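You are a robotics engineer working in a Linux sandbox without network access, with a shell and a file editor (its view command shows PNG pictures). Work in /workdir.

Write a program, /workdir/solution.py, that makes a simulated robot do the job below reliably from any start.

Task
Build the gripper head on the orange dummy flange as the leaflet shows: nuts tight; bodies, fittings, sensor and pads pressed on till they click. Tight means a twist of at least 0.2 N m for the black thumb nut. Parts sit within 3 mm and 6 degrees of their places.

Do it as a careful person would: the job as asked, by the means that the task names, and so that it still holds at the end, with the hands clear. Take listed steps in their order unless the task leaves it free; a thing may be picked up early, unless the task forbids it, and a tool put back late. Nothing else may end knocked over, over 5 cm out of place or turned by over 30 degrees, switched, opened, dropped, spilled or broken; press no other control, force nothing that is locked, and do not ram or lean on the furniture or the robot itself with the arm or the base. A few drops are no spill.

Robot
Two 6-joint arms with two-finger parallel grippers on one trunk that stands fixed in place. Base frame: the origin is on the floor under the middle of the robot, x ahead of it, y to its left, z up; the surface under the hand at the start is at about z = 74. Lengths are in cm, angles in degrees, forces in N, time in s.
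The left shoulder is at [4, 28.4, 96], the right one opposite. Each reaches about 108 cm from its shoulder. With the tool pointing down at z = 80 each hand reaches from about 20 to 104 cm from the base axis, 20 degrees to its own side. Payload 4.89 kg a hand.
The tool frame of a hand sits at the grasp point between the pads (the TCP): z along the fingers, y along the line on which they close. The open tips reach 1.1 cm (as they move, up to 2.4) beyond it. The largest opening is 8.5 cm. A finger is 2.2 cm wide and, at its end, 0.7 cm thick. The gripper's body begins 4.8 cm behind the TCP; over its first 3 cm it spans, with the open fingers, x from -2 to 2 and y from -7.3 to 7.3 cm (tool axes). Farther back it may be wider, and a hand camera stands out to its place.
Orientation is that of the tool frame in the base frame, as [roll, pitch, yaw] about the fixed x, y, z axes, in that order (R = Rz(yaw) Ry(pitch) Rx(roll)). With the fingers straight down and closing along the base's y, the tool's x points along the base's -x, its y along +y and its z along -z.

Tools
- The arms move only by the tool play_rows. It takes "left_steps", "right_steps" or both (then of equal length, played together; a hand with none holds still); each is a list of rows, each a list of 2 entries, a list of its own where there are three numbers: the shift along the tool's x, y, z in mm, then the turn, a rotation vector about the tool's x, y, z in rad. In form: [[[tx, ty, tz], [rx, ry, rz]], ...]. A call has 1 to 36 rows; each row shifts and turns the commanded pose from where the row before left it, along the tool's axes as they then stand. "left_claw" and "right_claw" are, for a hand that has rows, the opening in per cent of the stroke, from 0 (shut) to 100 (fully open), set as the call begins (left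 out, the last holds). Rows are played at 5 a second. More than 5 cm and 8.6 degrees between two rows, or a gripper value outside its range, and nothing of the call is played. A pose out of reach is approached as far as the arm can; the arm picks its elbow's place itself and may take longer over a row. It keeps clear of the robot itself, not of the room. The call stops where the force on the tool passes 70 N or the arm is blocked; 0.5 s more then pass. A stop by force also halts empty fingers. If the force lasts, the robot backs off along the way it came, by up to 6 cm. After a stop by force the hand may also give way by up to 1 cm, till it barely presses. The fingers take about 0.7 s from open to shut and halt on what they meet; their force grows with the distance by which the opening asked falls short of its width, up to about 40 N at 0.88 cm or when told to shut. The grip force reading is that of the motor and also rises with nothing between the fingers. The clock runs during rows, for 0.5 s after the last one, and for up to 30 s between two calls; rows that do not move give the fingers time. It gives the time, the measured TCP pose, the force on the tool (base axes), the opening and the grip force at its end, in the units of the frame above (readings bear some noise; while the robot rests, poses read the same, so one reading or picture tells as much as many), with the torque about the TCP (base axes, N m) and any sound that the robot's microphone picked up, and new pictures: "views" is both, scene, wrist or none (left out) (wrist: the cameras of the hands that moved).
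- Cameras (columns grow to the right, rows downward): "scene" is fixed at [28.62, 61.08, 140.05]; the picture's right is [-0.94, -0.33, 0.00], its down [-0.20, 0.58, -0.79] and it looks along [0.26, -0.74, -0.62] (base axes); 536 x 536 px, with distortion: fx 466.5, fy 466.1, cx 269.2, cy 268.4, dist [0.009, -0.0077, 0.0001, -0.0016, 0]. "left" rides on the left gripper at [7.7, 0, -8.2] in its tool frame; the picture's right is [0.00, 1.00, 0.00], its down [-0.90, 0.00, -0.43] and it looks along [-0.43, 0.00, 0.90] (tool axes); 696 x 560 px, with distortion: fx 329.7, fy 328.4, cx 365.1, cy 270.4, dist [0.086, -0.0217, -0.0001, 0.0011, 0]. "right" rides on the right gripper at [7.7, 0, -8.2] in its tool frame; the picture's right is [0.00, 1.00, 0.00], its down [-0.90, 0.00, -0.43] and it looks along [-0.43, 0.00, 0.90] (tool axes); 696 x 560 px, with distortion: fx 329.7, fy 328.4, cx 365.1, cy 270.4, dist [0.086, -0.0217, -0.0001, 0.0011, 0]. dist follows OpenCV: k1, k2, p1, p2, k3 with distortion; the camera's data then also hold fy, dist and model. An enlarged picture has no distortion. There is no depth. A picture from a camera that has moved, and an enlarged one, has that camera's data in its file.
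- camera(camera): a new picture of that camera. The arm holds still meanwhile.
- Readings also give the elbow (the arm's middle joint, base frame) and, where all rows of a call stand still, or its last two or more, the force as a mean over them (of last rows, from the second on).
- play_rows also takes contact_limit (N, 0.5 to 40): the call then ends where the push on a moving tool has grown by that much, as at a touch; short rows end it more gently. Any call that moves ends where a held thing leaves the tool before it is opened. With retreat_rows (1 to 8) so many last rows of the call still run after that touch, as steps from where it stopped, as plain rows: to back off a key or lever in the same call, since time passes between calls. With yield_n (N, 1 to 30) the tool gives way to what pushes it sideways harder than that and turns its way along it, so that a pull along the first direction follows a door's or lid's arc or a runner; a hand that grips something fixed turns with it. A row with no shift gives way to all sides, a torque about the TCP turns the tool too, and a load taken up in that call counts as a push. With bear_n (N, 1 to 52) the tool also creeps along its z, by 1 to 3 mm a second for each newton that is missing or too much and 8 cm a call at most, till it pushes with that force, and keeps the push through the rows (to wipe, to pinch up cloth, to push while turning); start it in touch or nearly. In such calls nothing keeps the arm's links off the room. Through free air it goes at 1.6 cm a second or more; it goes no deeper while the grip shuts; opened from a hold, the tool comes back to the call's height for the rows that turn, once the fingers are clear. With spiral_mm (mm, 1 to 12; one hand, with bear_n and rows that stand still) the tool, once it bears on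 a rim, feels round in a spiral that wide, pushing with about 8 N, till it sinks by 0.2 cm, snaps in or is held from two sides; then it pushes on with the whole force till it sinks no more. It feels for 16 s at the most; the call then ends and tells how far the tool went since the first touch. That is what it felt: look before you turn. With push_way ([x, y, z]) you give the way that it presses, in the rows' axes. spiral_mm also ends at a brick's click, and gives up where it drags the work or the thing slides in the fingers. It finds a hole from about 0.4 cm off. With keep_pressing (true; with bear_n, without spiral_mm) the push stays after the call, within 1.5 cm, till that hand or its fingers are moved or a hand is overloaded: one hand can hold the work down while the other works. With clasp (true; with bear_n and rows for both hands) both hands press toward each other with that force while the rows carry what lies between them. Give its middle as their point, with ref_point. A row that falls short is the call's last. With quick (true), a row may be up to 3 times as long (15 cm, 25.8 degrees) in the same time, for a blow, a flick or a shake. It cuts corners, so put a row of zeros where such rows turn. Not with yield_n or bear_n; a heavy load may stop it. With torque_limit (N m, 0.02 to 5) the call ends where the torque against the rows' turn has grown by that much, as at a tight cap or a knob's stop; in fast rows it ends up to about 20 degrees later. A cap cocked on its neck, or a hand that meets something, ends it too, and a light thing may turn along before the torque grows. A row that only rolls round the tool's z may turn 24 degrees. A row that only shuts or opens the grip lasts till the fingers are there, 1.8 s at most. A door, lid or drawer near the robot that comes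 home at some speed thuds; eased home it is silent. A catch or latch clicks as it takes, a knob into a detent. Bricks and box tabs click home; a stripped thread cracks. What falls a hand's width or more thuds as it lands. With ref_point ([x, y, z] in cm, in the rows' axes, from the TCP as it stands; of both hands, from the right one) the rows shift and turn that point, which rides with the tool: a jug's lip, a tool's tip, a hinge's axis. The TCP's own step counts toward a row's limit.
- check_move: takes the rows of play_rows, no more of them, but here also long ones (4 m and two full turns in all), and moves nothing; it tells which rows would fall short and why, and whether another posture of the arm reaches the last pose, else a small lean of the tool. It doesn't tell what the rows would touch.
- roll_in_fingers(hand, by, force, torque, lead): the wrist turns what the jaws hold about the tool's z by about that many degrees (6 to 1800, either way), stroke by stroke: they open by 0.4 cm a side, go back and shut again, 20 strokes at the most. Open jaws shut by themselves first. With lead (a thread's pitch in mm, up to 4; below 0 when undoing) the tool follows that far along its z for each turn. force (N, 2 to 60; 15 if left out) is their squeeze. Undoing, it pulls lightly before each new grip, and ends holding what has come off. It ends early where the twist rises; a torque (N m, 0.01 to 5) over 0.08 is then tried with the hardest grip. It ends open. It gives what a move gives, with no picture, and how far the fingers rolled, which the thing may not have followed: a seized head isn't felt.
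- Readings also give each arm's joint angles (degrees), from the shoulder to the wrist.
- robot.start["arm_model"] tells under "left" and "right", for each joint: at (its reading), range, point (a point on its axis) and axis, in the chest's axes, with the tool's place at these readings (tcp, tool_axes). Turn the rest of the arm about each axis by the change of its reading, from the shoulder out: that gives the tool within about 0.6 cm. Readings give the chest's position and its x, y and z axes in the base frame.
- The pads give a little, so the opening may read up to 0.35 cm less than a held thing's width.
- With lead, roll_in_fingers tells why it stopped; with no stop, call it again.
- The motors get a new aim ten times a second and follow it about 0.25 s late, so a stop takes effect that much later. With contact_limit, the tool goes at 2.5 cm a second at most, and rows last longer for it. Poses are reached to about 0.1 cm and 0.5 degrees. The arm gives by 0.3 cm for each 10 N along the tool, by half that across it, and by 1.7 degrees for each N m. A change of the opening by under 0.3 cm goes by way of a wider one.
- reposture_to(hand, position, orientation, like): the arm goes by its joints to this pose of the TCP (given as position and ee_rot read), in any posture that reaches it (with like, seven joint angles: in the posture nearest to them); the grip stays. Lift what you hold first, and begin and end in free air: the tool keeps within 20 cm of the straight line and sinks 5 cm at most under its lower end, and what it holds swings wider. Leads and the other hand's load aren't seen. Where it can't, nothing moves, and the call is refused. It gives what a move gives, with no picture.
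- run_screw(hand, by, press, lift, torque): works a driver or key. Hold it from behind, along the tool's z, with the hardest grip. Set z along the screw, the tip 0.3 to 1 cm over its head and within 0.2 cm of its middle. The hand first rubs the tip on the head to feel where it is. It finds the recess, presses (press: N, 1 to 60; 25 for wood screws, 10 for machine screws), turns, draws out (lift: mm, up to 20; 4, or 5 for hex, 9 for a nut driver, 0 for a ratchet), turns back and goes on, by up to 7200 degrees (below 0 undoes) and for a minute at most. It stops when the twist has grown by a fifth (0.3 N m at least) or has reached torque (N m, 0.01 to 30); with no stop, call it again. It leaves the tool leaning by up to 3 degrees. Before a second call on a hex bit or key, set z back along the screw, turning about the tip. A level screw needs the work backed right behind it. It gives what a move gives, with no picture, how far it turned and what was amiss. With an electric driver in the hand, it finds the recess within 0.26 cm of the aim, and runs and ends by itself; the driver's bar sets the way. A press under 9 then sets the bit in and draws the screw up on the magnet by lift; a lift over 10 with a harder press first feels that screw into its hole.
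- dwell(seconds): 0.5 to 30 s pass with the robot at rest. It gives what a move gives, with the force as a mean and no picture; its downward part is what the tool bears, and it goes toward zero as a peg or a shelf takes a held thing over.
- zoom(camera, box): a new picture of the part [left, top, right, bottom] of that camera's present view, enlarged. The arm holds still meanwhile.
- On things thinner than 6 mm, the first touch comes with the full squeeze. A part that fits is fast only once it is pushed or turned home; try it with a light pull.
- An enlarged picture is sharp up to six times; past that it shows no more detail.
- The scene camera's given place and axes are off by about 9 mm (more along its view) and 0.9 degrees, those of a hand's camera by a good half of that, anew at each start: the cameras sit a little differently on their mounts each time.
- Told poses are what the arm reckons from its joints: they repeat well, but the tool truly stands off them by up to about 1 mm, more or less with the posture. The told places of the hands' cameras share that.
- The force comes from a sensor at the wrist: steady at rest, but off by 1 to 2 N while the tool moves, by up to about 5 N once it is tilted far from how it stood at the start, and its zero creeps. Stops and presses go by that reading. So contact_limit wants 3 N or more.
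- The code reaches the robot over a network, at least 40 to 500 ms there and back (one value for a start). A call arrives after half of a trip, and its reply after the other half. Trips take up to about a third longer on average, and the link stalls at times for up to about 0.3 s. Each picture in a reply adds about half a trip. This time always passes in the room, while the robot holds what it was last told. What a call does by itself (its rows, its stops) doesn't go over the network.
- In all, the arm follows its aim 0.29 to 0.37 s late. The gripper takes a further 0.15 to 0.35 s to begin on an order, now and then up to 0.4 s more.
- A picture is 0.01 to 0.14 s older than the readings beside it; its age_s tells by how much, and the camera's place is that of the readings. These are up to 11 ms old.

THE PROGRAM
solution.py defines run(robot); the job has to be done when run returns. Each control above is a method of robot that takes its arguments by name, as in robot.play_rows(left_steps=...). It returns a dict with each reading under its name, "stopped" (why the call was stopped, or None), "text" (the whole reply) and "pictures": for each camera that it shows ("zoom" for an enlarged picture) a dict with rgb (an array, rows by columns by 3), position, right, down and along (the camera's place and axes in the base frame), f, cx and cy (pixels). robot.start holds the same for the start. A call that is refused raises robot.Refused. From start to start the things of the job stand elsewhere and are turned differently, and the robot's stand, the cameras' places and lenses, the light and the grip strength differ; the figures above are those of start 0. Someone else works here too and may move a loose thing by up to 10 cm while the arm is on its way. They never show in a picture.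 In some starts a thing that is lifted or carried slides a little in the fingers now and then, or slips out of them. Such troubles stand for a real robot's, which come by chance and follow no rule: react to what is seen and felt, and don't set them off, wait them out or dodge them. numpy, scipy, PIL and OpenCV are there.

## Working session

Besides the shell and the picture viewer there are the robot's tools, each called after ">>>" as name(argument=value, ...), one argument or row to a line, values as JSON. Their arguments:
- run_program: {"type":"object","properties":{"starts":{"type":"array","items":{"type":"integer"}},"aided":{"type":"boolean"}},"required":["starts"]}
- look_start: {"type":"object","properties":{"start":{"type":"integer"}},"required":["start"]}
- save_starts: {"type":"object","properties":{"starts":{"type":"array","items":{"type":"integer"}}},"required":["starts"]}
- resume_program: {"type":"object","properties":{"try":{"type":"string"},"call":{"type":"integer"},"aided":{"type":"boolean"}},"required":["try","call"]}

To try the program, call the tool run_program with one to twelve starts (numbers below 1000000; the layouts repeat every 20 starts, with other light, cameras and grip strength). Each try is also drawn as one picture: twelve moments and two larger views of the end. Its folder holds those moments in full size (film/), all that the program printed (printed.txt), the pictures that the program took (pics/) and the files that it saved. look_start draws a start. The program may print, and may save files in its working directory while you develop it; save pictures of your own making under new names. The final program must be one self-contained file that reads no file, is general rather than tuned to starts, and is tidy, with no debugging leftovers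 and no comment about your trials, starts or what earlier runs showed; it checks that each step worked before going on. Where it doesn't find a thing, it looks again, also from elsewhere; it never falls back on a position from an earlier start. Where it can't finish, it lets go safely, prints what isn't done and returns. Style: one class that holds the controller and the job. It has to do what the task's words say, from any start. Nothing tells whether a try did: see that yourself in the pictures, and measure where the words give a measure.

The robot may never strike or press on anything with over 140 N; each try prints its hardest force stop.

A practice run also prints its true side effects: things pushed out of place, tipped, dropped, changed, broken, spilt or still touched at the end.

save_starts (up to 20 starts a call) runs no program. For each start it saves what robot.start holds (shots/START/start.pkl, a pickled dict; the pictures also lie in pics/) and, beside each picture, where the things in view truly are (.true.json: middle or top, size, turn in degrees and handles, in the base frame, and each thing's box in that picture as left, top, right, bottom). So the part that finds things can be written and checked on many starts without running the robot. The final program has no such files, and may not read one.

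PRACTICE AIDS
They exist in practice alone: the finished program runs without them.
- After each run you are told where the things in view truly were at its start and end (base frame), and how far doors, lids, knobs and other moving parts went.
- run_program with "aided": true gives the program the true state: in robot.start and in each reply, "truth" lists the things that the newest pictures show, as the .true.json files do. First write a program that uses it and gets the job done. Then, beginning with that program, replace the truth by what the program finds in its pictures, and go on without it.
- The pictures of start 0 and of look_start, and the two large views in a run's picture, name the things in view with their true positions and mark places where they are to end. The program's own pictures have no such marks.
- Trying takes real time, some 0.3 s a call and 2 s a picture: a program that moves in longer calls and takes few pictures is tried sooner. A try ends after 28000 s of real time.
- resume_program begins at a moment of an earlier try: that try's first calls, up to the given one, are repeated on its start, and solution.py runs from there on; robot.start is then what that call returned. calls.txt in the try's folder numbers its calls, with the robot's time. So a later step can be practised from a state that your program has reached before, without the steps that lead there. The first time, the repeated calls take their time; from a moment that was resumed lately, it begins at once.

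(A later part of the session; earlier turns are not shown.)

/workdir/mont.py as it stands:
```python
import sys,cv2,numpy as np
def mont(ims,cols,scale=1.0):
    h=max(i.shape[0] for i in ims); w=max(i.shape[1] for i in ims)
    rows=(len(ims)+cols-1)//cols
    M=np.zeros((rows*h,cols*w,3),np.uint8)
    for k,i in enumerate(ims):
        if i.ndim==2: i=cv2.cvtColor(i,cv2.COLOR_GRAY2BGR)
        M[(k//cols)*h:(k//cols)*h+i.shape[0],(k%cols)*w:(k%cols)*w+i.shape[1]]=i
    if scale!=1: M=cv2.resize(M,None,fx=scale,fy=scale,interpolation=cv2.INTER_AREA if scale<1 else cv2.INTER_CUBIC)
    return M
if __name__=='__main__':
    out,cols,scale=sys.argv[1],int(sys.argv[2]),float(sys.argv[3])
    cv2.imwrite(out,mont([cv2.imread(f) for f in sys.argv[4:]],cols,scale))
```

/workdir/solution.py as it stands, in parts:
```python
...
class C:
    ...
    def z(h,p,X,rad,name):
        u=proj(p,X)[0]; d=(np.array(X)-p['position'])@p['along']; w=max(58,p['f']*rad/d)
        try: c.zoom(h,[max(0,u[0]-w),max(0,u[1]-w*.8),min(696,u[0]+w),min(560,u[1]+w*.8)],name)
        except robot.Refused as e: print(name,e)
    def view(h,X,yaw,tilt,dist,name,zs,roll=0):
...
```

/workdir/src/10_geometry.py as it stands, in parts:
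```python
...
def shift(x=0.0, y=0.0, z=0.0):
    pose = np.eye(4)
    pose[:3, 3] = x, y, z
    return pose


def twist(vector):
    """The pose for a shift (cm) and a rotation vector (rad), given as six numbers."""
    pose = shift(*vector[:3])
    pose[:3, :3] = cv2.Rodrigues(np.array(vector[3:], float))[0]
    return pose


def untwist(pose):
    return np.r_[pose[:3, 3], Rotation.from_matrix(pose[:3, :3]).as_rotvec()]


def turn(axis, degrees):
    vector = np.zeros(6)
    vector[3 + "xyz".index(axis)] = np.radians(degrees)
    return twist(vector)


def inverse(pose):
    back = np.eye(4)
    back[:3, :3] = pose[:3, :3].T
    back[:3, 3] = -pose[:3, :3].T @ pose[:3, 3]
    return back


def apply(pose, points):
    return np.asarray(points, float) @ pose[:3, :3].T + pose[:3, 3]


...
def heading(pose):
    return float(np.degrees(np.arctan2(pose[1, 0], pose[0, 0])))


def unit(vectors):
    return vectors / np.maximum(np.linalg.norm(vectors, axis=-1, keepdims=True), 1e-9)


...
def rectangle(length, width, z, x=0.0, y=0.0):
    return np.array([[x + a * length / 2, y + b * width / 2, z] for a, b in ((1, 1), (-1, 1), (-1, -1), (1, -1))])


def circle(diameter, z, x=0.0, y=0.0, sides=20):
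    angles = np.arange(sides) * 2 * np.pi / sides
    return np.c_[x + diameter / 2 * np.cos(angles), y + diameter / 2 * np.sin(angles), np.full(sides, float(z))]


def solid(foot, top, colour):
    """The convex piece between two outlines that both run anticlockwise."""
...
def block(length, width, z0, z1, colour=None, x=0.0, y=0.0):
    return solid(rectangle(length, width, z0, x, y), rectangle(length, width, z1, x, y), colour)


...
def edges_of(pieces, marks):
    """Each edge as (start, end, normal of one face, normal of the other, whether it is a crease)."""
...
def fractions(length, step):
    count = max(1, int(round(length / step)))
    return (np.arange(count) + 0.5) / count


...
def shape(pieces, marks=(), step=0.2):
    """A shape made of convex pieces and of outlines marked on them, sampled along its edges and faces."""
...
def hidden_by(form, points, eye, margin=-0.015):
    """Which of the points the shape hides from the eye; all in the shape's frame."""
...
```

```bash
cd /workdir; cat > src/30_vision.py <<'E'


# ------------------------------------------------------------------------------------------- pictures

def told_camera(picture):
    left, _, right = np.linalg.svd(np.c_[picture["right"], picture["down"], picture["along"]])
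    pose = shift(*picture["position"])
    pose[:3, :3] = left @ right
    return pose


def view_of(picture, correction, screens=()):
    """A picture as a pinhole view.  The screens are the things in front of it that ride with the camera."""
    focal = np.array([picture["f"], picture.get("fy", picture["f"])], float)
    centre = np.array([picture["cx"], picture["cy"]], float)
    rgb = np.ascontiguousarray(picture["rgb"])
    valid = np.full(rgb.shape[:2], 255, np.uint8)
    if picture.get("dist") is not None:
        lens = np.array([[focal[0], 0, centre[0]], [0, focal[1], centre[1]], [0, 0, 1]])
        rgb, valid = (cv2.undistort(image, lens, np.asarray(picture["dist"], float)) for image in (rgb, valid))
    valid = cv2.erode(valid, np.ones((9, 9), np.uint8), borderValue=0) == 255
    smooth = cv2.GaussianBlur(rgb.astype(np.float32), (0, 0), 0.9)
    told = told_camera(picture)
    return Record(rgb=smooth, valid=valid, focal=focal, centre=centre, told=told, pose=told @ correction,
                  screens=list(screens))


def project(view, points, camera=None):
    local = apply(inverse(view.pose if camera is None else camera), points)
    return local[..., :2] / np.maximum(local[..., 2:], 0.5) * view.focal + view.centre


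def on_level(view, pixels, z):
    """Where the rays through the pixels meet the height z."""
    flat = (np.atleast_2d(pixels) - view.centre) / view.focal
    rays = np.c_[flat, np.ones(len(flat))] @ view.pose[:3, :3].T
    eye = view.pose[:3, 3]
    return eye + rays * ((z - eye[2]) / np.minimum(rays[:, 2:], -0.05))


def in_picture(view, pixels):
    rows, columns = view.valid.shape
    spots = np.rint(np.clip(pixels, 0, [columns - 1, rows - 1])).astype(int)
    return view.valid[spots[..., 1], spots[..., 0]]


def sample(image, pixels):
    return cv2.remap(image, pixels.astype(np.float32), None, cv2.INTER_LINEAR, borderMode=cv2.BORDER_REPLICATE)


def pixels_per_cm(view, point):
    return view.focal[0] / max(apply(inverse(view.pose), point)[2], 1.0)


def unhidden(view, points, others):
    """Which points are neither behind one of the other things nor behind the fingers."""
    eye, clear = view.pose[:3, 3], np.ones(len(points), bool)
    rays = unit(points - eye)
    for other in itertools.chain(others, view.screens):
        offset = apply(other.pose, other.form.middle) - eye
        near = clear & (offset @ offset - (rays @ offset) ** 2 < other.form.radius ** 2)
        if near.any():
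            back = inverse(other.pose)
            clear[near] = ~hidden_by(other.form, apply(back, points[near]), apply(back, eye))
    return clear


def outline(view, form, pose, others=()):
    """The edge samples of a shape that the view shows: indices, pixels and unit normals in the picture."""
    eye = apply(inverse(pose), view.pose[:3, 3])
    sight = unit(eye - form.points)
    one, other = (np.einsum("ij,ij->i", sight, normals) for normals in (form.one, form.other))
    shown = np.where(form.crease, np.maximum(one, other) > 0.12, one * other < 0)
    index = np.flatnonzero(shown & (np.abs(np.einsum("ij,ij->i", sight, form.along)) < 0.97))
    index = index[in_picture(view, project(view, apply(pose, form.points[index])))]
    index = index[~hidden_by(form, form.points[index], eye)]
    index = index[unhidden(view, apply(pose, form.points[index]), others)]
    pixels = project(view, apply(pose, form.points[index]))
    tangents = (project(view, apply(pose, form.points[index] + 0.01 * form.along[index])) - pixels) * 100
    return Record(index=index, pixels=pixels, normals=unit(tangents[:, ::-1] * [1, -1]),
                  lengths=np.linalg.norm(tangents, axis=1) * form.length[index])


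def nearest_edges(view, line, reach):
    """For each sample of an outline: the way along its normal to the best edge in reach, and how clear it is."""
    span = int(np.ceil(reach)) + 2
    steps = np.arange(-span, span + 1)
    spots = line.pixels[:, None] + steps[:, None] * line.normals[:, None]
    side = (line.normals[:, ::-1] * [1, -1])[:, None]
    before, middle, after = (sample(view.rgb, spots + k * side) for k in (-1.5, 0, 1.5))
    profile = (before + middle + after) / 3
    across = np.linalg.norm(profile[:, 2:] - profile[:, :-2], axis=2) / 2
    lengthwise = np.linalg.norm(after - before, axis=2)[:, 1:-1] / 3
    clearness = np.maximum(across - 1.3 * lengthwise, 0)
    clearness = clearness ** 2 / (clearness ** 2 + 9)
    inner = across[:, 1:-1]
    peaks = (inner >= across[:, :-2]) & (inner > across[:, 2:])
    merit = peaks * clearness[:, 1:-1] * inner ** 0.3 * np.exp(-(steps[2:-2] / reach) ** 2)
    rows, best = np.arange(len(merit)), merit.argmax(axis=1)
    low, top, high = (across[rows, best + k] for k in range(3))
    fine = np.clip(0.5 * (high - low) / np.maximum(2 * top - low - high, 1e-6), -0.5, 0.5)
    return steps[2:-2][best] + fine, clearness[rows, best + 1] * peaks[rows, best]
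E
cat > dev.py <<'E'
import pickle,glob,os,sys,json,time
for f in sorted(glob.glob('/workdir/src/*.py')): exec(compile(open(f).read(),f,'exec'))
from mont import mont
np.set_printoptions(precision=3,suppress=True,linewidth=200)
def L(n): return pickle.load(open('/workdir/runs/'+n+'.pkl','rb'))
def draw(view,things,scale=1,crop=None,col=(255,0,255),base=None):
    im=np.clip(view.rgb[...,::-1],0,255).astype(np.uint8).copy() if base is None else base
    if scale!=1 and base is None: im=cv2.resize(im,None,fx=scale,fy=scale,interpolation=2)
    for t in things:
        try: o=outline(view,t.form,t.pose,[x for x in things if x is not t])
        except Exception as e: continue
        for p in o.pixels: cv2.circle(im,tuple(np.rint(((p+.5)*scale-.5)*16).astype(int).tolist()),12,col,-1,cv2.LINE_AA,4)
    return im
E
cat > dims.py <<'E'
from dev import *
def flange(d):
    return [block(d['bl'],d['bw'],0,d['bh'],'orange'),rod(d['nd'],d['bh'],d['d0'],'black',sides=32),rod(d['dd'],d['d0'],d['d1'],'steel',sides=48)]+[p for s in(-1,1) for p in (rod(d['pd'],d['bh'],d['ph'],'black',s*d['px']),rod(d['sd'],d['d1'],d['sh']-.15,'steel',s*d['sx'],sides=12),rod(d['sd'],d['sh']-.15,d['sh'],'steel',s*d['sx'],sides=12,tip=d['st']))],[circle(d['cd'],d['ch'],a*d['cx'],b*d['cy'],12) for a in(-1,1) for b in (-1,1)]
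def beam(d):
    return [block(d['l'],d['w'],0,d['h'],'steel')]+[p for s in(-1,1) for x in (d['p1'],d['p2']) for p in (rod(d['pd'],d['h'],d['ph']-.12,'steel',s*x,sides=12),rod(d['pd'],d['ph']-.12,d['ph'],'steel',s*x,sides=12,tip=d['pt']))],[circle(d['d0'],d['h'],0)]+[circle(d[a],d['h'],s*d[b]) for s in(-1,1) for a,b in (('d1','x1'),('d2','x2'))]
def plate(d): return [block(d['l'],d['w'],0,d['h'])],[circle(d['d'],d['h'],s*d['x']) for s in(-1,1)]
def nut(d): return [rod(d['d0'],0,d['h0'],''),rod(d['d1'],d['h0'],d['h1'],'',sides=32)],[circle(d['d'],d['h1'])]
def body(d): return [block(d['l'],d['w'],0,d['h'])],[rectangle(d['sl'],d['sw'],d['h'],0,s*d['y']) for s in(-1,1)]
def pad(d): return [block(d['l'],d['w'],0,d['h'])],[]
def jaw(d): return [block(d['l0'],d['w0'],0,d['h0']),block(d['l1'],d['w1'],d['h0'],d['h1']),block(d['l2'],d['w2'],d['h1'],d['h2']),solid(rectangle(d['l2'],d['w2'],d['h2']),rectangle(d['l3'],d['w3'],d['h3']),'')],[]
def fit_(d): return [rod(d['d0'],0,d['h0'],''),rod(d['d1'],d['h0'],d['h1'],'',sides=6),rod(d['d2'],d['h1'],d['h2'],''),rod(d['d3'],d['h2'],d['h3'],''),rod(d['d3'],d['h3'],d['h4'],'',tip=d['d4'])],[circle(d['d'],d['h4'])]
def sens(d): return [rod(d['d0'],0,d['h0'],''),rod(d['d1'],d['h0'],d['h1'],'',sides=6),rod(d['d2'],d['h1'],d['h2'],''),rod(d['d3'],d['h2'],d['h3'],''),rod(d['d3'],d['h3'],d['h4'],'',tip=d['d4'])],[]
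def rack3(d): return [block(d['l'],d['w'],0,d['h'])],[circle(d['d'],d['h'],s*d['x']) for s in(-1,0,1)]
def rack4(d): return [block(d['l'],d['w'],0,d['h'])],[rectangle(d['sl'],d['sw'],d['h'],s*d['x']) for s in(-1.5,-.5,.5,1.5)]
def mat(d): return [],[]
O={
'flange':(flange,dict(bl=30,bw=8,bh=1,nd=5,d0=3.2,d1=4.2,dd=7.6,pd=2.2,ph=5,px=12,sd=.6,sh=7.6,sx=2.8,st=.4,cd=.8,ch=1.1,cx=14,cy=3),(72.1,-12.1,74.2,-90),.3),
'beam':(beam,dict(l=30,w=3.6,h=1.4,p1=11,p2=13.2,pd=.5,ph=2.3,pt=.3,d0=.8,d1=.7,d2=.8,x1=2.8,x2=7.2),(56.1,-12.1,74.2,-91),.2),
'body':(body,dict(l=3.9,w=5.4,h=3,sl=1.8,sw=.9,y=1.5),(48.9,-6.7,74.2,-158),.15),
'nut':(nut,dict(d0=1.6,h0=.5,d1=2.5,h1=1.5,d=.66),(61.9,9.4,74.2,0),.15),
'pad':(pad,dict(l=2.3,w=1.5,h=2.2),(63.4,-29.4,74.2,63),.15),
'jaw':(jaw,dict(l0=1.6,w0=.8,h0=1.4,l1=2.2,w1=1.3,h1=2,l2=1.7,w2=.8,h2=4.45,l3=1.4,w3=.55,h3=4.6),(53.6,-40.5,74.2,26),.1),
'fit':(fit_,dict(d0=.8,h0=1,d1=1.7,h1=1.6,d2=1.35,h2=2.2,d3=1.55,h3=3.65,h4=3.8,d4=1.3,d=.6),(51.8,-46.6,74.2,34),.1),
'sens':(sens,dict(d0=.8,h0=1,d1=1.7,h1=1.4,d2=1.2,h2=3,d3=1.3,h3=6.1,h4=6.2,d4=1.1),(61.5,-23,74.2,0),.1),
'rack3':(rack3,dict(l=14,w=3.4,h=1.6,d=.9,x=5),(66.3,-39.3,74.2,-90),.3),
'rack4':(rack4,dict(l=17,w=3.4,h=1.8,sl=1.8,sw=.9,x=4.4),(75,-39.3,74.2,-90),.3),
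}
names=[n[14:-4] for n in glob.glob('/workdir/runs/00[45]_start1/*.pkl') if n.split('/')[-1][0] not in 'Lg']
corr=np.eye(4); views={n:view_of(L(n),corr) for n in sorted(names)}
def fingers(gap):
    tip=1.1
    return Record(pose=None,form=shape([b for s in(-1,1) for b in (block(2.8,2.2,tip-4,tip+.4,y=s*(gap/2+.7)),block(4.4,4.5,tip-12,tip-3.2,y=s*(gap/2+1.8)))]+[block(8,14,-14,-6)],step=2))
FF=fingers(8.5).form
MOUNT=shift(7.68,0,-8.09)@turn('z',90)@turn('x',-25.5)
for v in views.values(): v.screens=[Record(form=FF,pose=v.told@inverse(MOUNT))]
T={k:Record(pose=shift(*o[2][:3])@turn('z',o[2][3])) for k,o in O.items()}
if os.path.exists('dims.pk'):
    corr,P,D=pickle.load(open('dims.pk','rb'))
    for k in P:
        if k not in sys.argv[3:]: T[k].pose=P[k]; O[k][1].update(D[k])
def pts(k,d,cnt=None):
    E=list(edges_of(*O[k][0](d)))
    if cnt is None: cnt=[len(fractions(np.linalg.norm(e[1]-e[0]),O[k][3])) for e in E]
    return np.vstack([e[0]+((np.arange(c)+.5)/c)[:,None]*(e[1]-e[0]) for e,c in zip(E,cnt)]),cnt
per={n.split('_full')[0] if '004' in n else '005/'+n.split('/')[1].split('_')[0] for n in views}; per=sorted(per)
grp={n:per.index(n.split('_full')[0] if '004' in n else '005/'+n.split('/')[1].split('_')[0]) for n in views}
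dev_=np.zeros((len(per),6))
for it,(rc,freedims) in enumerate(eval(sys.argv[1])):
    for n,v in views.items(): v.pose=v.told@corr@twist(dev_[grp[n]])
    for k in O: T[k].form=shape(*O[k][0](O[k][1]),step=O[k][3])
    off={};N=6+6*len(per)
    for k in O: off[k]=N; N+=4+len(O[k][1])
    H=np.zeros((N,N));g=np.zeros(N); allr=[]
    for k in O:
        d=O[k][1]; p0,cnt=pts(k,d); dP=[(pts(k,{**d,a:d[a]+1e-3},cnt)[0]-p0)*1e3 for a in d]
        for n,v in views.items():
            t=T[k]; o=outline(v,t.form,t.pose,[x for x in T.values() if x is not t])
            if len(o.index)<10: continue
            s=pixels_per_cm(v,t.pose[:3,3]); reach=min(60,max(2.5,rc*s))
            e,w=nearest_edges(v,o,reach); P=p0[o.index]; W=apply(t.pose,P)
            J=np.zeros((len(e),N)); f=lambda u:((u-o.pixels)*o.normals).sum(1)*1e4
            for i in range(6): J[:,i]=J[:,6+6*grp[n]+i]=f(project(v,W,v.pose@twist(np.eye(6)[i]*1e-4)))
            for j,i in enumerate((0,1,2,5)): J[:,off[k]+j]=f(project(v,apply(t.pose@twist(np.eye(6)[i]*1e-4),P)))
            for j in range(len(d)): J[:,off[k]+4+j]=f(project(v,apply(t.pose,P+1e-4*dP[j][o.index])))
            w=w/(1+(e/(reach/3))**2)/(1+(s/60)**2)*.1; H+=J.T@(J*w[:,None]); g+=J.T@(w*e); allr+=list(np.abs(e[w>0.01]))
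    pr=np.zeros(N); pr[:6]=[1,1,1,1e3,1e3,1e3]
    sp=float(sys.argv[2]); pd_=np.tile([1/sp**2]*3+[1/(sp/50)**2]*3,len(per)); pr[6:6+6*len(per)]=pd_; g[6:6+6*len(per)]-=pd_*dev_.ravel()
    for k in O:
        pr[off[k]:off[k]+4]=[1,1,2500,10]; g[off[k]+2]-=2500*(T[k].pose[2,3]-74.2); pr[off[k]+4:off[k]+4+len(O[k][1])]=30 if freedims else 1e8
    x=np.linalg.solve(H+np.diag(pr),g)
    corr=corr@twist(x[:6]); dev_+=x[6:6+6*len(per)].reshape(-1,6)
    for k in O:
        y=x[off[k]:]; T[k].pose=T[k].pose@twist([y[0],y[1],y[2],0,0,y[3]])
        for j,a in enumerate(O[k][1]): O[k][1][a]+=y[4+j]
    print(it,np.median(allr),untwist(corr))
for k in O: print(k,T[k].pose[:3,3],round(heading(T[k].pose),2),{a:round(float(b),3) for a,b in O[k][1].items()})
print('dev',dev_.std(0)*[1,1,1,57,57,57])
pickle.dump((corr,{k:T[k].pose for k in O},{k:O[k][1] for k in O}),open('dims.pk','wb'))
sel=['005_start1/'+n for n in 'F0 F1 F2_stud F0_stud P1_jaw P1_fit P1_sens P2_pad'.split()]+['004_start1/'+n for n in 'body1 nut1 beamend1 jaw0_full'.split()]
cv2.imwrite('v/a.png',mont([draw(views[n],list(T.values())) for n in sel],3,.9))
E
rm -f dims.pk; time python3 dims.py "[(.6,0)]*4+[(.4,0)]*2+[(.4,1)]*4+[(.2,1)]*4+[(.1,1)]*3" 0.003
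```

```text
0 2.3793083131313324 [ 0.107 -0.081 -0.119 -0.001 -0.     0.   ]
1 1.6154245138168335 [ 0.179 -0.158 -0.192 -0.002 -0.001  0.   ]
2 1.1174163818359375 [ 0.219 -0.22  -0.22  -0.003 -0.001  0.   ]
3 1.0014817584888078 [ 0.24  -0.251 -0.227 -0.004 -0.002  0.   ]
4 0.8764117993414402 [ 0.26  -0.259 -0.228 -0.004 -0.002  0.001]
5 0.8388911932706833 [ 0.271 -0.26  -0.227 -0.004 -0.002  0.001]
6 0.8339674696326256 [ 0.282 -0.247 -0.209 -0.003 -0.003  0.001]
7 0.38069015741348267 [ 0.289 -0.243 -0.21  -0.003 -0.003  0.   ]
8 0.3504185378551483 [ 0.287 -0.24  -0.212 -0.003 -0.003  0.   ]
9 0.33155687153339386 [ 0.285 -0.24  -0.213 -0.003 -0.003  0.   ]
10 0.3004904091358185 [ 0.29  -0.235 -0.213 -0.003 -0.003  0.   ]
11 0.28266438841819763 [ 0.292 -0.234 -0.214 -0.003 -0.003  0.001]
12 0.2784676253795624 [ 0.292 -0.235 -0.215 -0.003 -0.003  0.001]
13 0.2781800180673599 [ 0.293 -0.234 -0.215 -0.003 -0.003  0.001]
14 0.2723897099494934 [ 0.295 -0.236 -0.215 -0.003 -0.003  0.001]
15 0.2655861973762512 [ 0.296 -0.236 -0.215 -0.003 -0.003  0.001]
16 0.264112263917923 [ 0.297 -0.237 -0.216 -0.003 -0.003  0.001]
flange [ 72.05  -11.945  74.173] -90.01 {'bl': 30.933, 'bw': 7.965, 'bh': 0.911, 'nd': 5.208, 'd0': 3.653, 'd1': 4.56, 'dd': 7.787, 'pd': 2.135, 'ph': 5.307, 'px': 12.21, 'sd': 0.585, 'sh': 7.947, 'sx': 2.796, 'st': 0.642, 'cd': 0.878, 'ch': 1.046, 'cx': 14.307, 'cy': 2.896}
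beam [ 56.191 -12.037  74.198] -90.83 {'l': 29.999, 'w': 3.624, 'h': 1.369, 'p1': 11.093, 'p2': 13.293, 'pd': 0.481, 'ph': 2.479, 'pt': 0.333, 'd0': 0.776, 'd1': 0.673, 'd2': 0.797, 'x1': 2.801, 'x2': 7.4}
body [48.944 -6.584 74.181] -157.81 {'l': 3.966, 'w': 5.373, 'h': 2.977, 'sl': 1.749, 'sw': 0.924, 'y': 1.602}
nut [61.963  9.467 74.2  ] -5.46 {'d0': 1.682, 'h0': 0.462, 'd1': 2.425, 'h1': 1.491, 'd': 0.664}
pad [ 63.516 -29.378  74.213] 62.35 {'l': 2.262, 'w': 1.478, 'h': 2.114}
jaw [ 53.63  -40.442  74.252] 26.06 {'l0': 1.592, 'w0': 0.794, 'h0': 1.905, 'l1': 2.192, 'w1': 1.293, 'h1': 1.89, 'l2': 1.6, 'w2': 0.806, 'h2': 4.409, 'l3': 1.606, 'w3': 0.813, 'h3': 4.409}
fit [ 51.878 -46.518  74.215] 23.45 {'d0': 0.771, 'h0': 0.894, 'd1': 1.404, 'h1': 1.519, 'd2': 1.379, 'h2': 2.276, 'd3': 1.573, 'h3': 3.639, 'h4': 3.658, 'd4': 1.578, 'd': 0.585}
sens [ 61.505 -22.884  74.204] -8.09 {'d0': 0.787, 'h0': 1.335, 'd1': 1.773, 'h1': 1.291, 'd2': 1.191, 'h2': 3.063, 'd3': 1.309, 'h3': 6.083, 'h4': 6.083, 'd4': 1.315}
rack3 [ 66.05  -39.451  74.212] -90.04 {'l': 14.008, 'w': 3.203, 'h': 1.539, 'd': 0.913, 'x': 5.005}
rack4 [ 75.047 -39.453  74.231] -90.01 {'l': 17.01, 'w': 3.594, 'h': 1.498, 'sl': 1.741, 'sw': 0.961, 'x': 4.503}
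dev [0.001 0.002 0.    0.001 0.001 0.   ]
real	0m40.277s
user	1m3.677s
sys	0m0.840s
```

View /workdir/v/a.png

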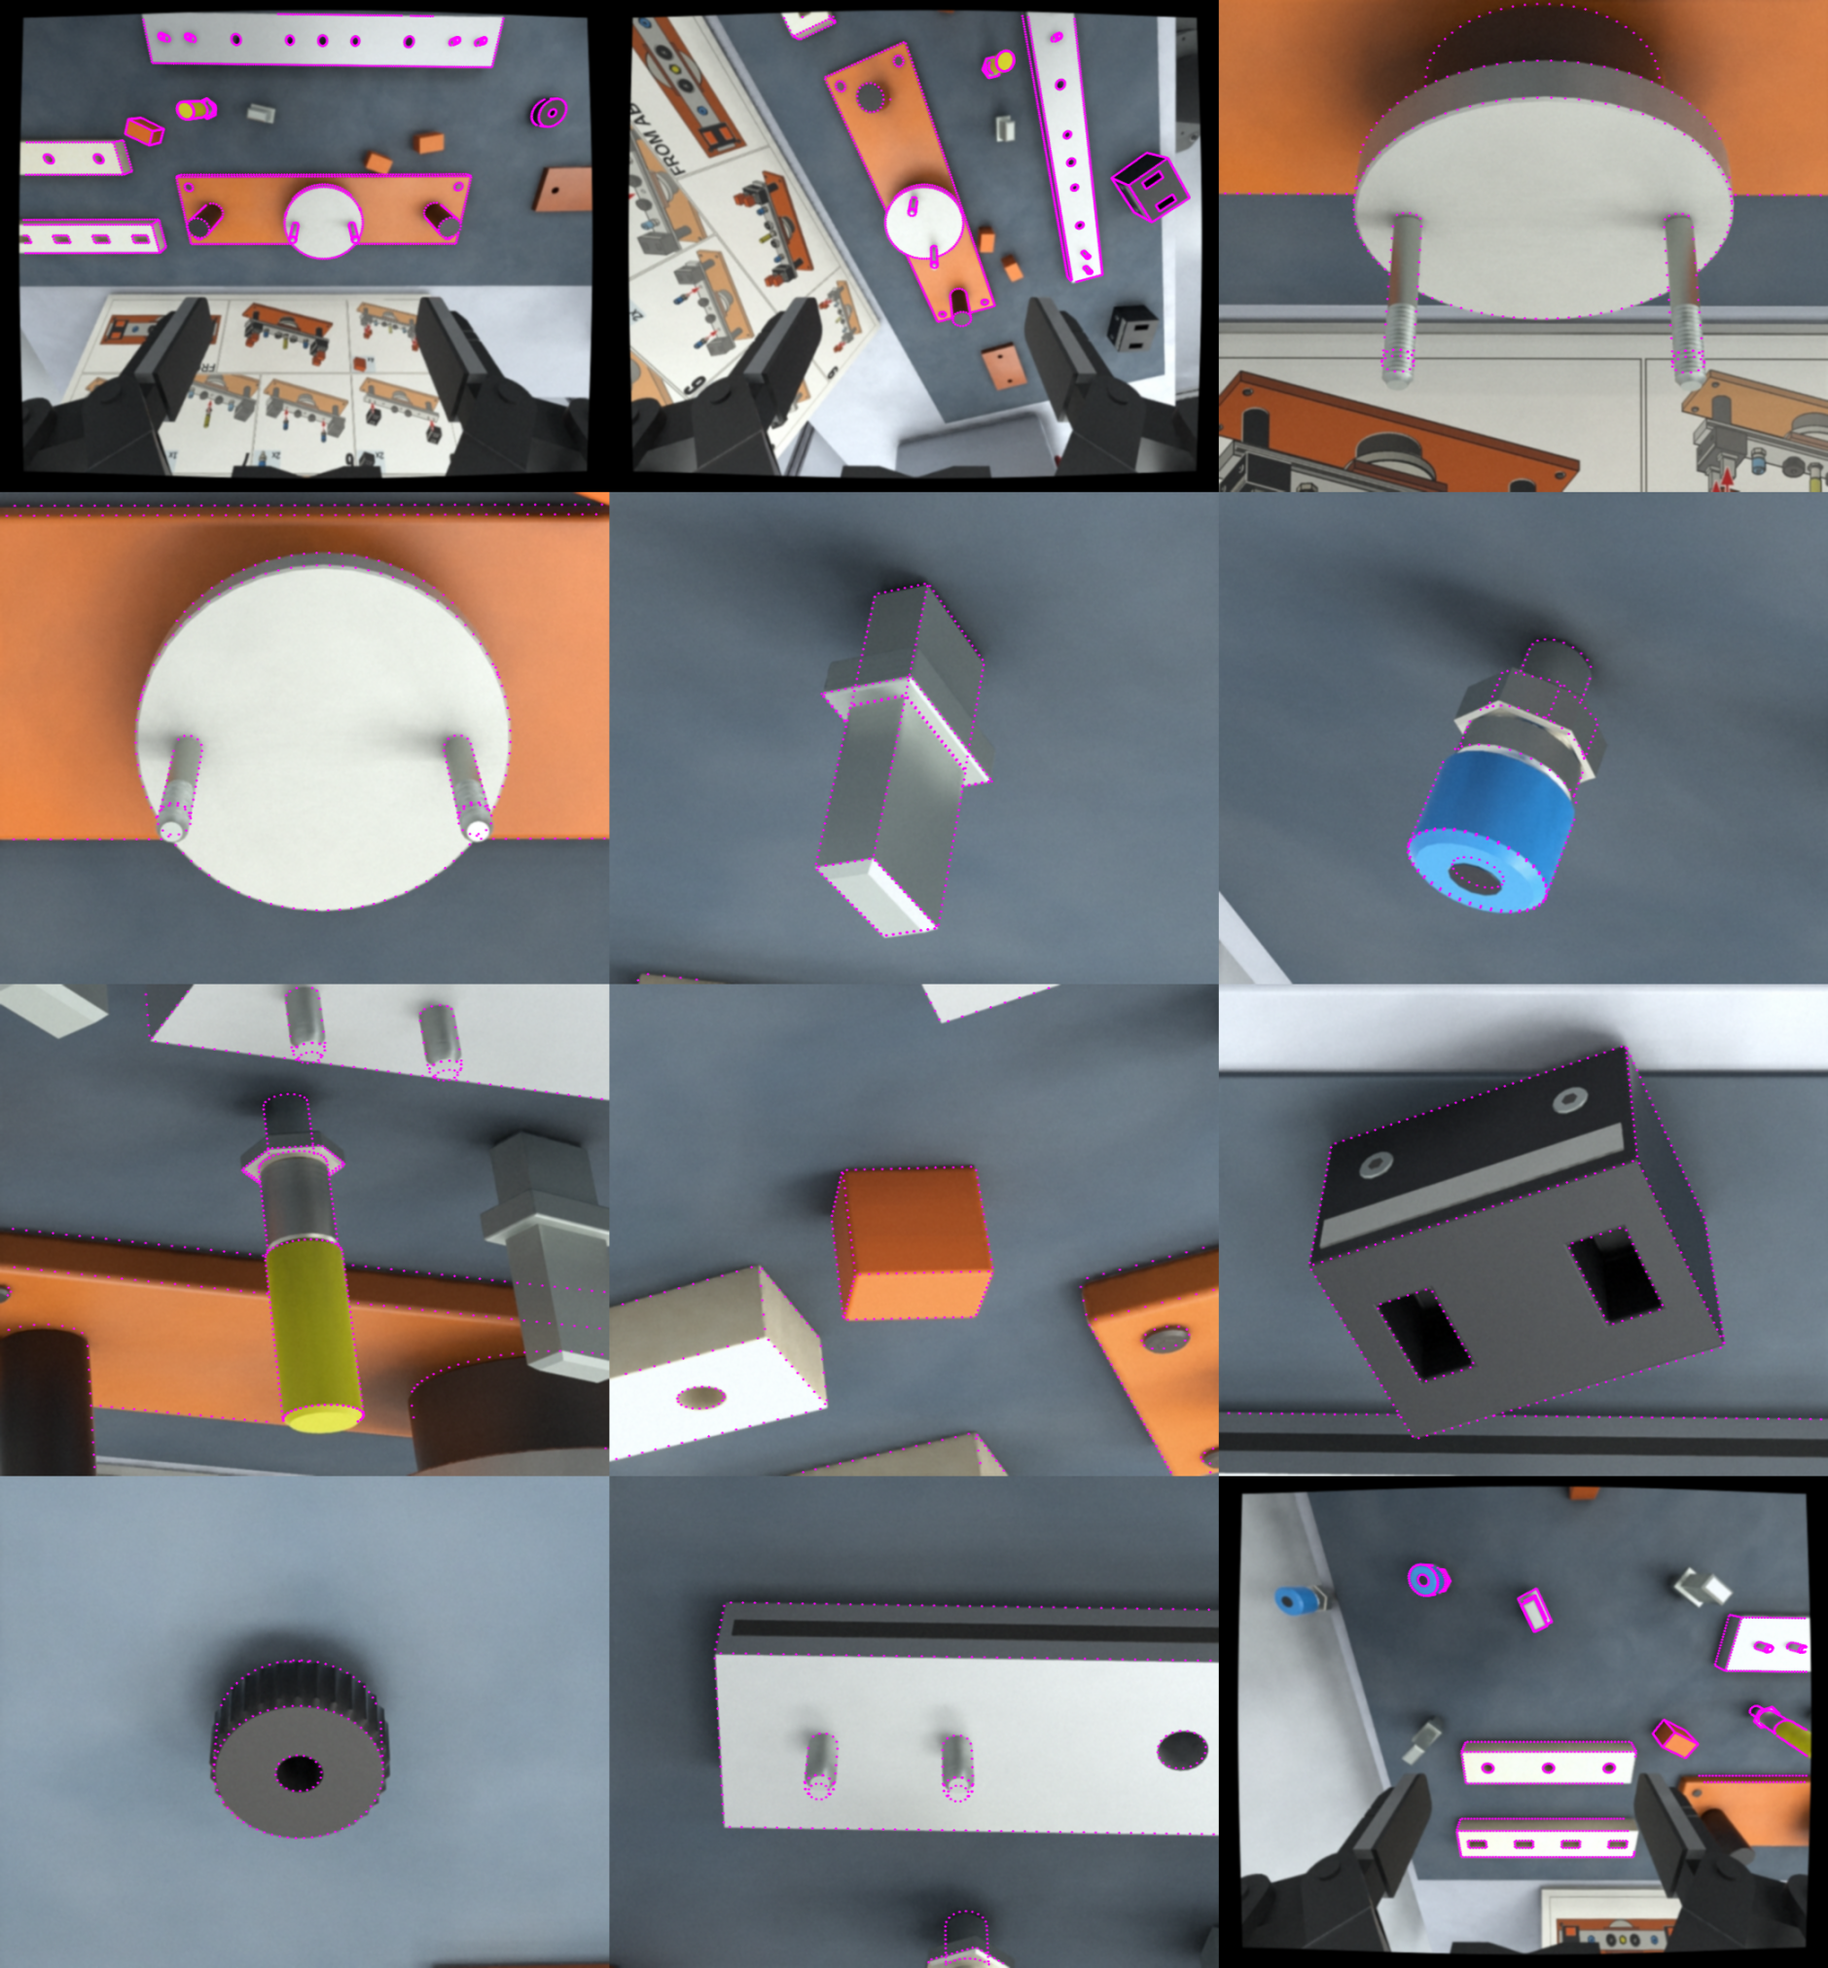

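```bash
cd /workdir; python3 - <<'E'
from dev import *
corr,P,D=pickle.load(open('dims.pk','rb'))
D['flange'].update(sh=8.3,st=.4,d1=4.6,d0=3.6)
D['beam'].update(ph=2.3,pt=.28)
D['jaw'].update(h0=1.4,h1=2.0,h2=4.45,h3=4.6,l3=1.3,w3=.5); P['jaw'][2,3]=74.2
D['fit'].update(h0=1.0,h1=1.6,d1=1.73,h3=3.68,h4=3.8,d4=1.33); P['fit']=shift(*P['fit'][:3,3])@turn('z',4)
D['sens'].update(h0=1.0,h1=1.3,d1=1.73,h3=6.08,h4=6.2,d4=1.08)
pickle.dump((corr,P,D),open('dims.pk','wb'))
E
python3 dims.py "[(.07,0)]*2+[(.06,1)]*6" 0.03
```

```text
0 0.30126263201236725 [ 0.296 -0.238 -0.222 -0.003 -0.003  0.001]
1 0.26099979877471924 [ 0.297 -0.237 -0.224 -0.003 -0.003  0.001]
2 0.2510649561882019 [ 0.299 -0.245 -0.217 -0.003 -0.003  0.001]
3 0.22546294331550598 [ 0.299 -0.25  -0.215 -0.003 -0.003  0.001]
4 0.22318686544895172 [ 0.298 -0.253 -0.213 -0.003 -0.003  0.001]
5 0.22095918655395508 [ 0.297 -0.254 -0.211 -0.003 -0.003  0.001]
6 0.22024163603782654 [ 0.297 -0.255 -0.21  -0.003 -0.003  0.001]
7 0.21952368319034576 [ 0.297 -0.256 -0.21  -0.003 -0.003  0.001]
flange [ 72.049 -11.945  74.169] -90.02 {'bl': 30.94, 'bw': 7.966, 'bh': 0.898, 'nd': 5.239, 'd0': 3.641, 'd1': 4.544, 'dd': 7.793, 'pd': 2.133, 'ph': 5.303, 'px': 12.21, 'sd': 0.593, 'sh': 8.4, 'sx': 2.799, 'st': 0.407, 'cd': 0.868, 'ch': 1.026, 'cx': 14.309, 'cy': 2.902}
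beam [ 56.184 -12.035  74.196] -90.86 {'l': 29.998, 'w': 3.631, 'h': 1.36, 'p1': 11.092, 'p2': 13.293, 'pd': 0.51, 'ph': 2.285, 'pt': 0.314, 'd0': 0.776, 'd1': 0.672, 'd2': 0.79, 'x1': 2.801, 'x2': 7.4}
body [48.938 -6.586 74.182] -157.79 {'l': 3.967, 'w': 5.377, 'h': 2.968, 'sl': 1.746, 'sw': 0.923, 'y': 1.603}
nut [61.976  9.468 74.2  ] -5.55 {'d0': 1.742, 'h0': 0.417, 'd1': 2.418, 'h1': 1.46, 'd': 0.667}
pad [ 63.502 -29.37   74.207] 62.41 {'l': 2.259, 'w': 1.478, 'h': 2.108}
jaw [ 53.621 -40.437  74.233] 25.94 {'l0': 1.597, 'w0': 0.793, 'h0': 1.388, 'l1': 2.193, 'w1': 1.292, 'h1': 1.878, 'l2': 1.602, 'w2': 0.806, 'h2': 4.393, 'l3': 1.375, 'w3': 0.569, 'h3': 4.521}
fit [ 51.866 -46.51   74.206] 4.13 {'d0': 0.792, 'h0': 0.995, 'd1': 1.716, 'h1': 1.572, 'd2': 1.358, 'h2': 2.253, 'd3': 1.573, 'h3': 3.614, 'h4': 3.741, 'd4': 1.337, 'd': 0.597}
sens [ 61.493 -22.881  74.191] -8.18 {'d0': 0.806, 'h0': 1.038, 'd1': 1.788, 'h1': 1.301, 'd2': 1.189, 'h2': 3.078, 'd3': 1.307, 'h3': 6.078, 'h4': 6.18, 'd4': 1.145}
rack3 [ 66.041 -39.45   74.199] -90.04 {'l': 14.014, 'w': 3.208, 'h': 1.531, 'd': 0.909, 'x': 5.004}
rack4 [ 75.043 -39.454  74.219] -90.0 {'l': 17.009, 'w': 3.604, 'h': 1.489, 'sl': 1.737, 'sw': 0.963, 'x': 4.501}
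dev [0.009 0.009 0.009 0.009 0.006 0.014]
```

View /workdir/v/a.png

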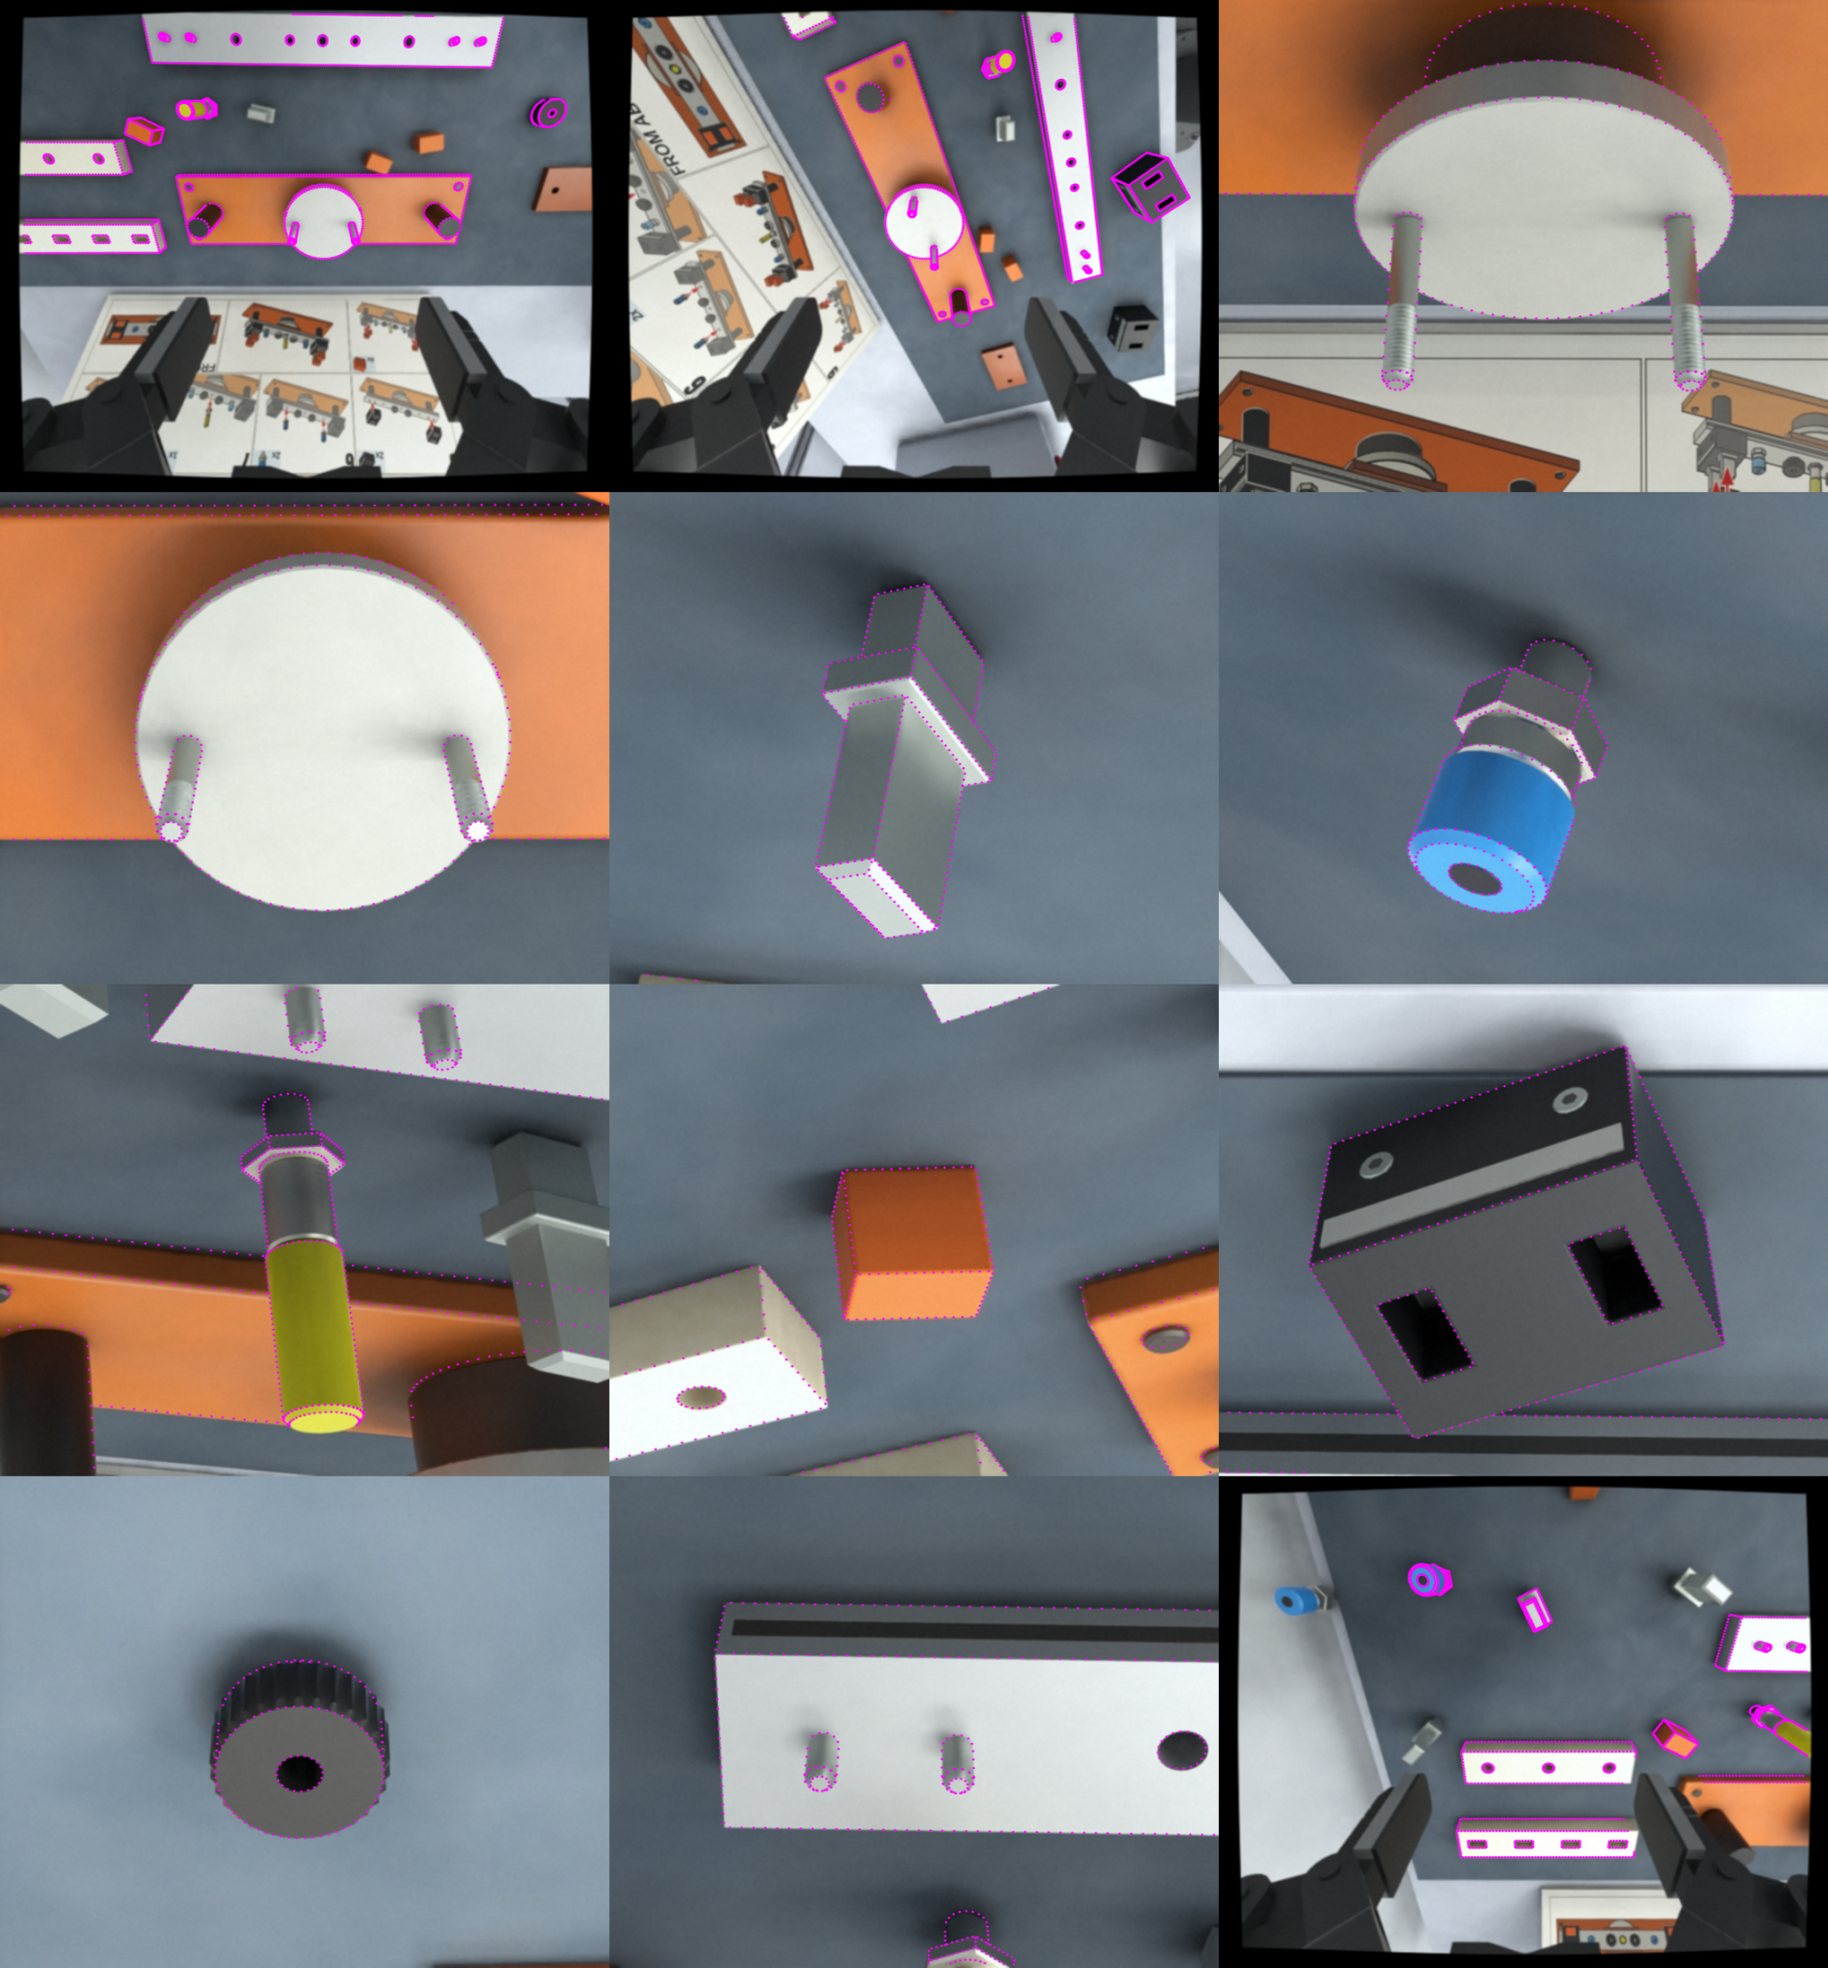

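```bash
cd /workdir; cat > dims2.py <<'E'
from dev import *
corr,P,D=pickle.load(open('dims.pk','rb'))
B=shift(72.05,-11.945,74.2)
def span(x0,x1,y0,y1,z0,z1): return block(x1-x0,y1-y0,z0,z1,None,(x0+x1)/2,(y0+y1)/2)
def leaf(d): return [solid(rectangle(.05,d['y1']-d['y0'],d['z0'],d['x0'],(d['y0']+d['y1'])/2),rectangle(.05,d['y1']-d['y0'],d['z1'],d['x1'],(d['y0']+d['y1'])/2),'')],[]
def bx(d): return [span(d['x0'],d['x1'],d['y0'],d['y1'],d['z0'],d['z1'])],[]
def flat(z): return lambda d:([span(d['x0'],d['x1'],d['y0'],d['y1'],z-.02,z)],[])
O={'leaf':(leaf,dict(x0=11.7,x1=28.8,y0=-28,y1=12.5,z0=.3,z1=25)),
'mat':(flat(0),dict(x0=-26,x1=10.7,y0=-42.3,y1=38)),
'table':(flat(-.2),dict(x0=-27.7,x1=32.5,y0=-43.5,y1=100)),
'm0':(bx,dict(x0=-5.3,x1=20,y0=39.7,y1=70,z0=-.2,z1=12.5)),
'm1':(bx,dict(x0=-1,x1=18,y0=42,y1=62.5,z0=12.5,z1=22.5)),
'm2':(bx,dict(x0=1.5,x1=18,y0=42.7,y1=48,z0=32,z1=37.7)),
}
views={n:view_of(L(n),np.eye(4) if '/L' in n else corr) for n in ['005_start1/'+n for n in 'L0 L1 L2 leafA leafB F1 F0 F2 F3 F4 P0 P1 P2'.split()]+['003_start1/leaf','004_start1/jaw1_full']}
FF=shape([b for s in(-1,1) for b in (block(2.8,2.2,1.1-4,1.5,y=s*(4.25+.7)),block(4.4,4.5,-11,-2.1,y=s*(4.25+1.8)))]+[block(8,14,-14,-6)],step=2)
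MOUNT=shift(7.68,0,-8.09)@turn('z',90)@turn('x',-25.5)
for v in views.values(): v.screens=[Record(form=FF,pose=v.told@inverse(MOUNT))]
def pts(k,d,cnt=None):
    E=list(edges_of(*O[k][0](d)))
    if cnt is None: cnt=[len(fractions(np.linalg.norm(e[1]-e[0]),1)) for e in E]
    return np.vstack([e[0]+((np.arange(c)+.5)/c)[:,None]*(e[1]-e[0]) for e,c in zip(E,cnt)]),cnt
for reach in (8,8,6,5,4,3,3):
    T={k:Record(form=shape(*O[k][0](O[k][1]),step=1),pose=B) for k in O}
    for k in ('leaf','mat','table'):
        d=O[k][1]; p0,cnt=pts(k,d); dP=[(pts(k,{**d,a:d[a]+1e-3},cnt)[0]-p0)*1e3 for a in d]
        H=np.eye(len(d))*10; g=np.zeros(len(d))
        for v in views.values():
            o=outline(v,T[k].form,B,[t for a,t in T.items() if a!=k])
            if len(o.index)<3: continue
            e,w=nearest_edges(v,o,reach); w=w/(1+(e/(reach/3))**2)
            J=np.array([((project(v,apply(B,p0[o.index]+1e-4*q[o.index]))-o.pixels)*o.normals).sum(1)*1e4 for q in dP]).T
            H+=J.T@(J*w[:,None]); g+=J.T@(w*e)
        for a,x in zip(list(d),np.linalg.solve(H,g)): d[a]+=x
for k in O: print(k,{a:round(float(b),2) for a,b in O[k][1].items()})
W=Record(form=shape([span(-80,200,-47.1,-47,-74.2,-66)],step=3),pose=B)
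cv2.imwrite('v/a.png',mont([draw(views[n],list(T.values())+[W]) for n in ['005_start1/'+n for n in 'L0 L1 L2 leafA P2'.split()]+['004_start1/jaw1_full']],3,.85))
E
python3 dims2.py
```

```text
leaf {'x0': 11.74, 'x1': 28.37, 'y0': -28.05, 'y1': 12.57, 'z0': 0.31, 'z1': 25.38}
mat {'x0': -25.42, 'x1': 10.6, 'y0': -41.97, 'y1': 38.0}
table {'x0': -27.83, 'x1': 32.79, 'y0': -42.87, 'y1': 100.73}
m0 {'x0': -5.3, 'x1': 20.0, 'y0': 39.7, 'y1': 70.0, 'z0': -0.2, 'z1': 12.5}
m1 {'x0': -1.0, 'x1': 18.0, 'y0': 42.0, 'y1': 62.5, 'z0': 12.5, 'z1': 22.5}
m2 {'x0': 1.5, 'x1': 18.0, 'y0': 42.7, 'y1': 48.0, 'z0': 32.0, 'z1': 37.7}
```

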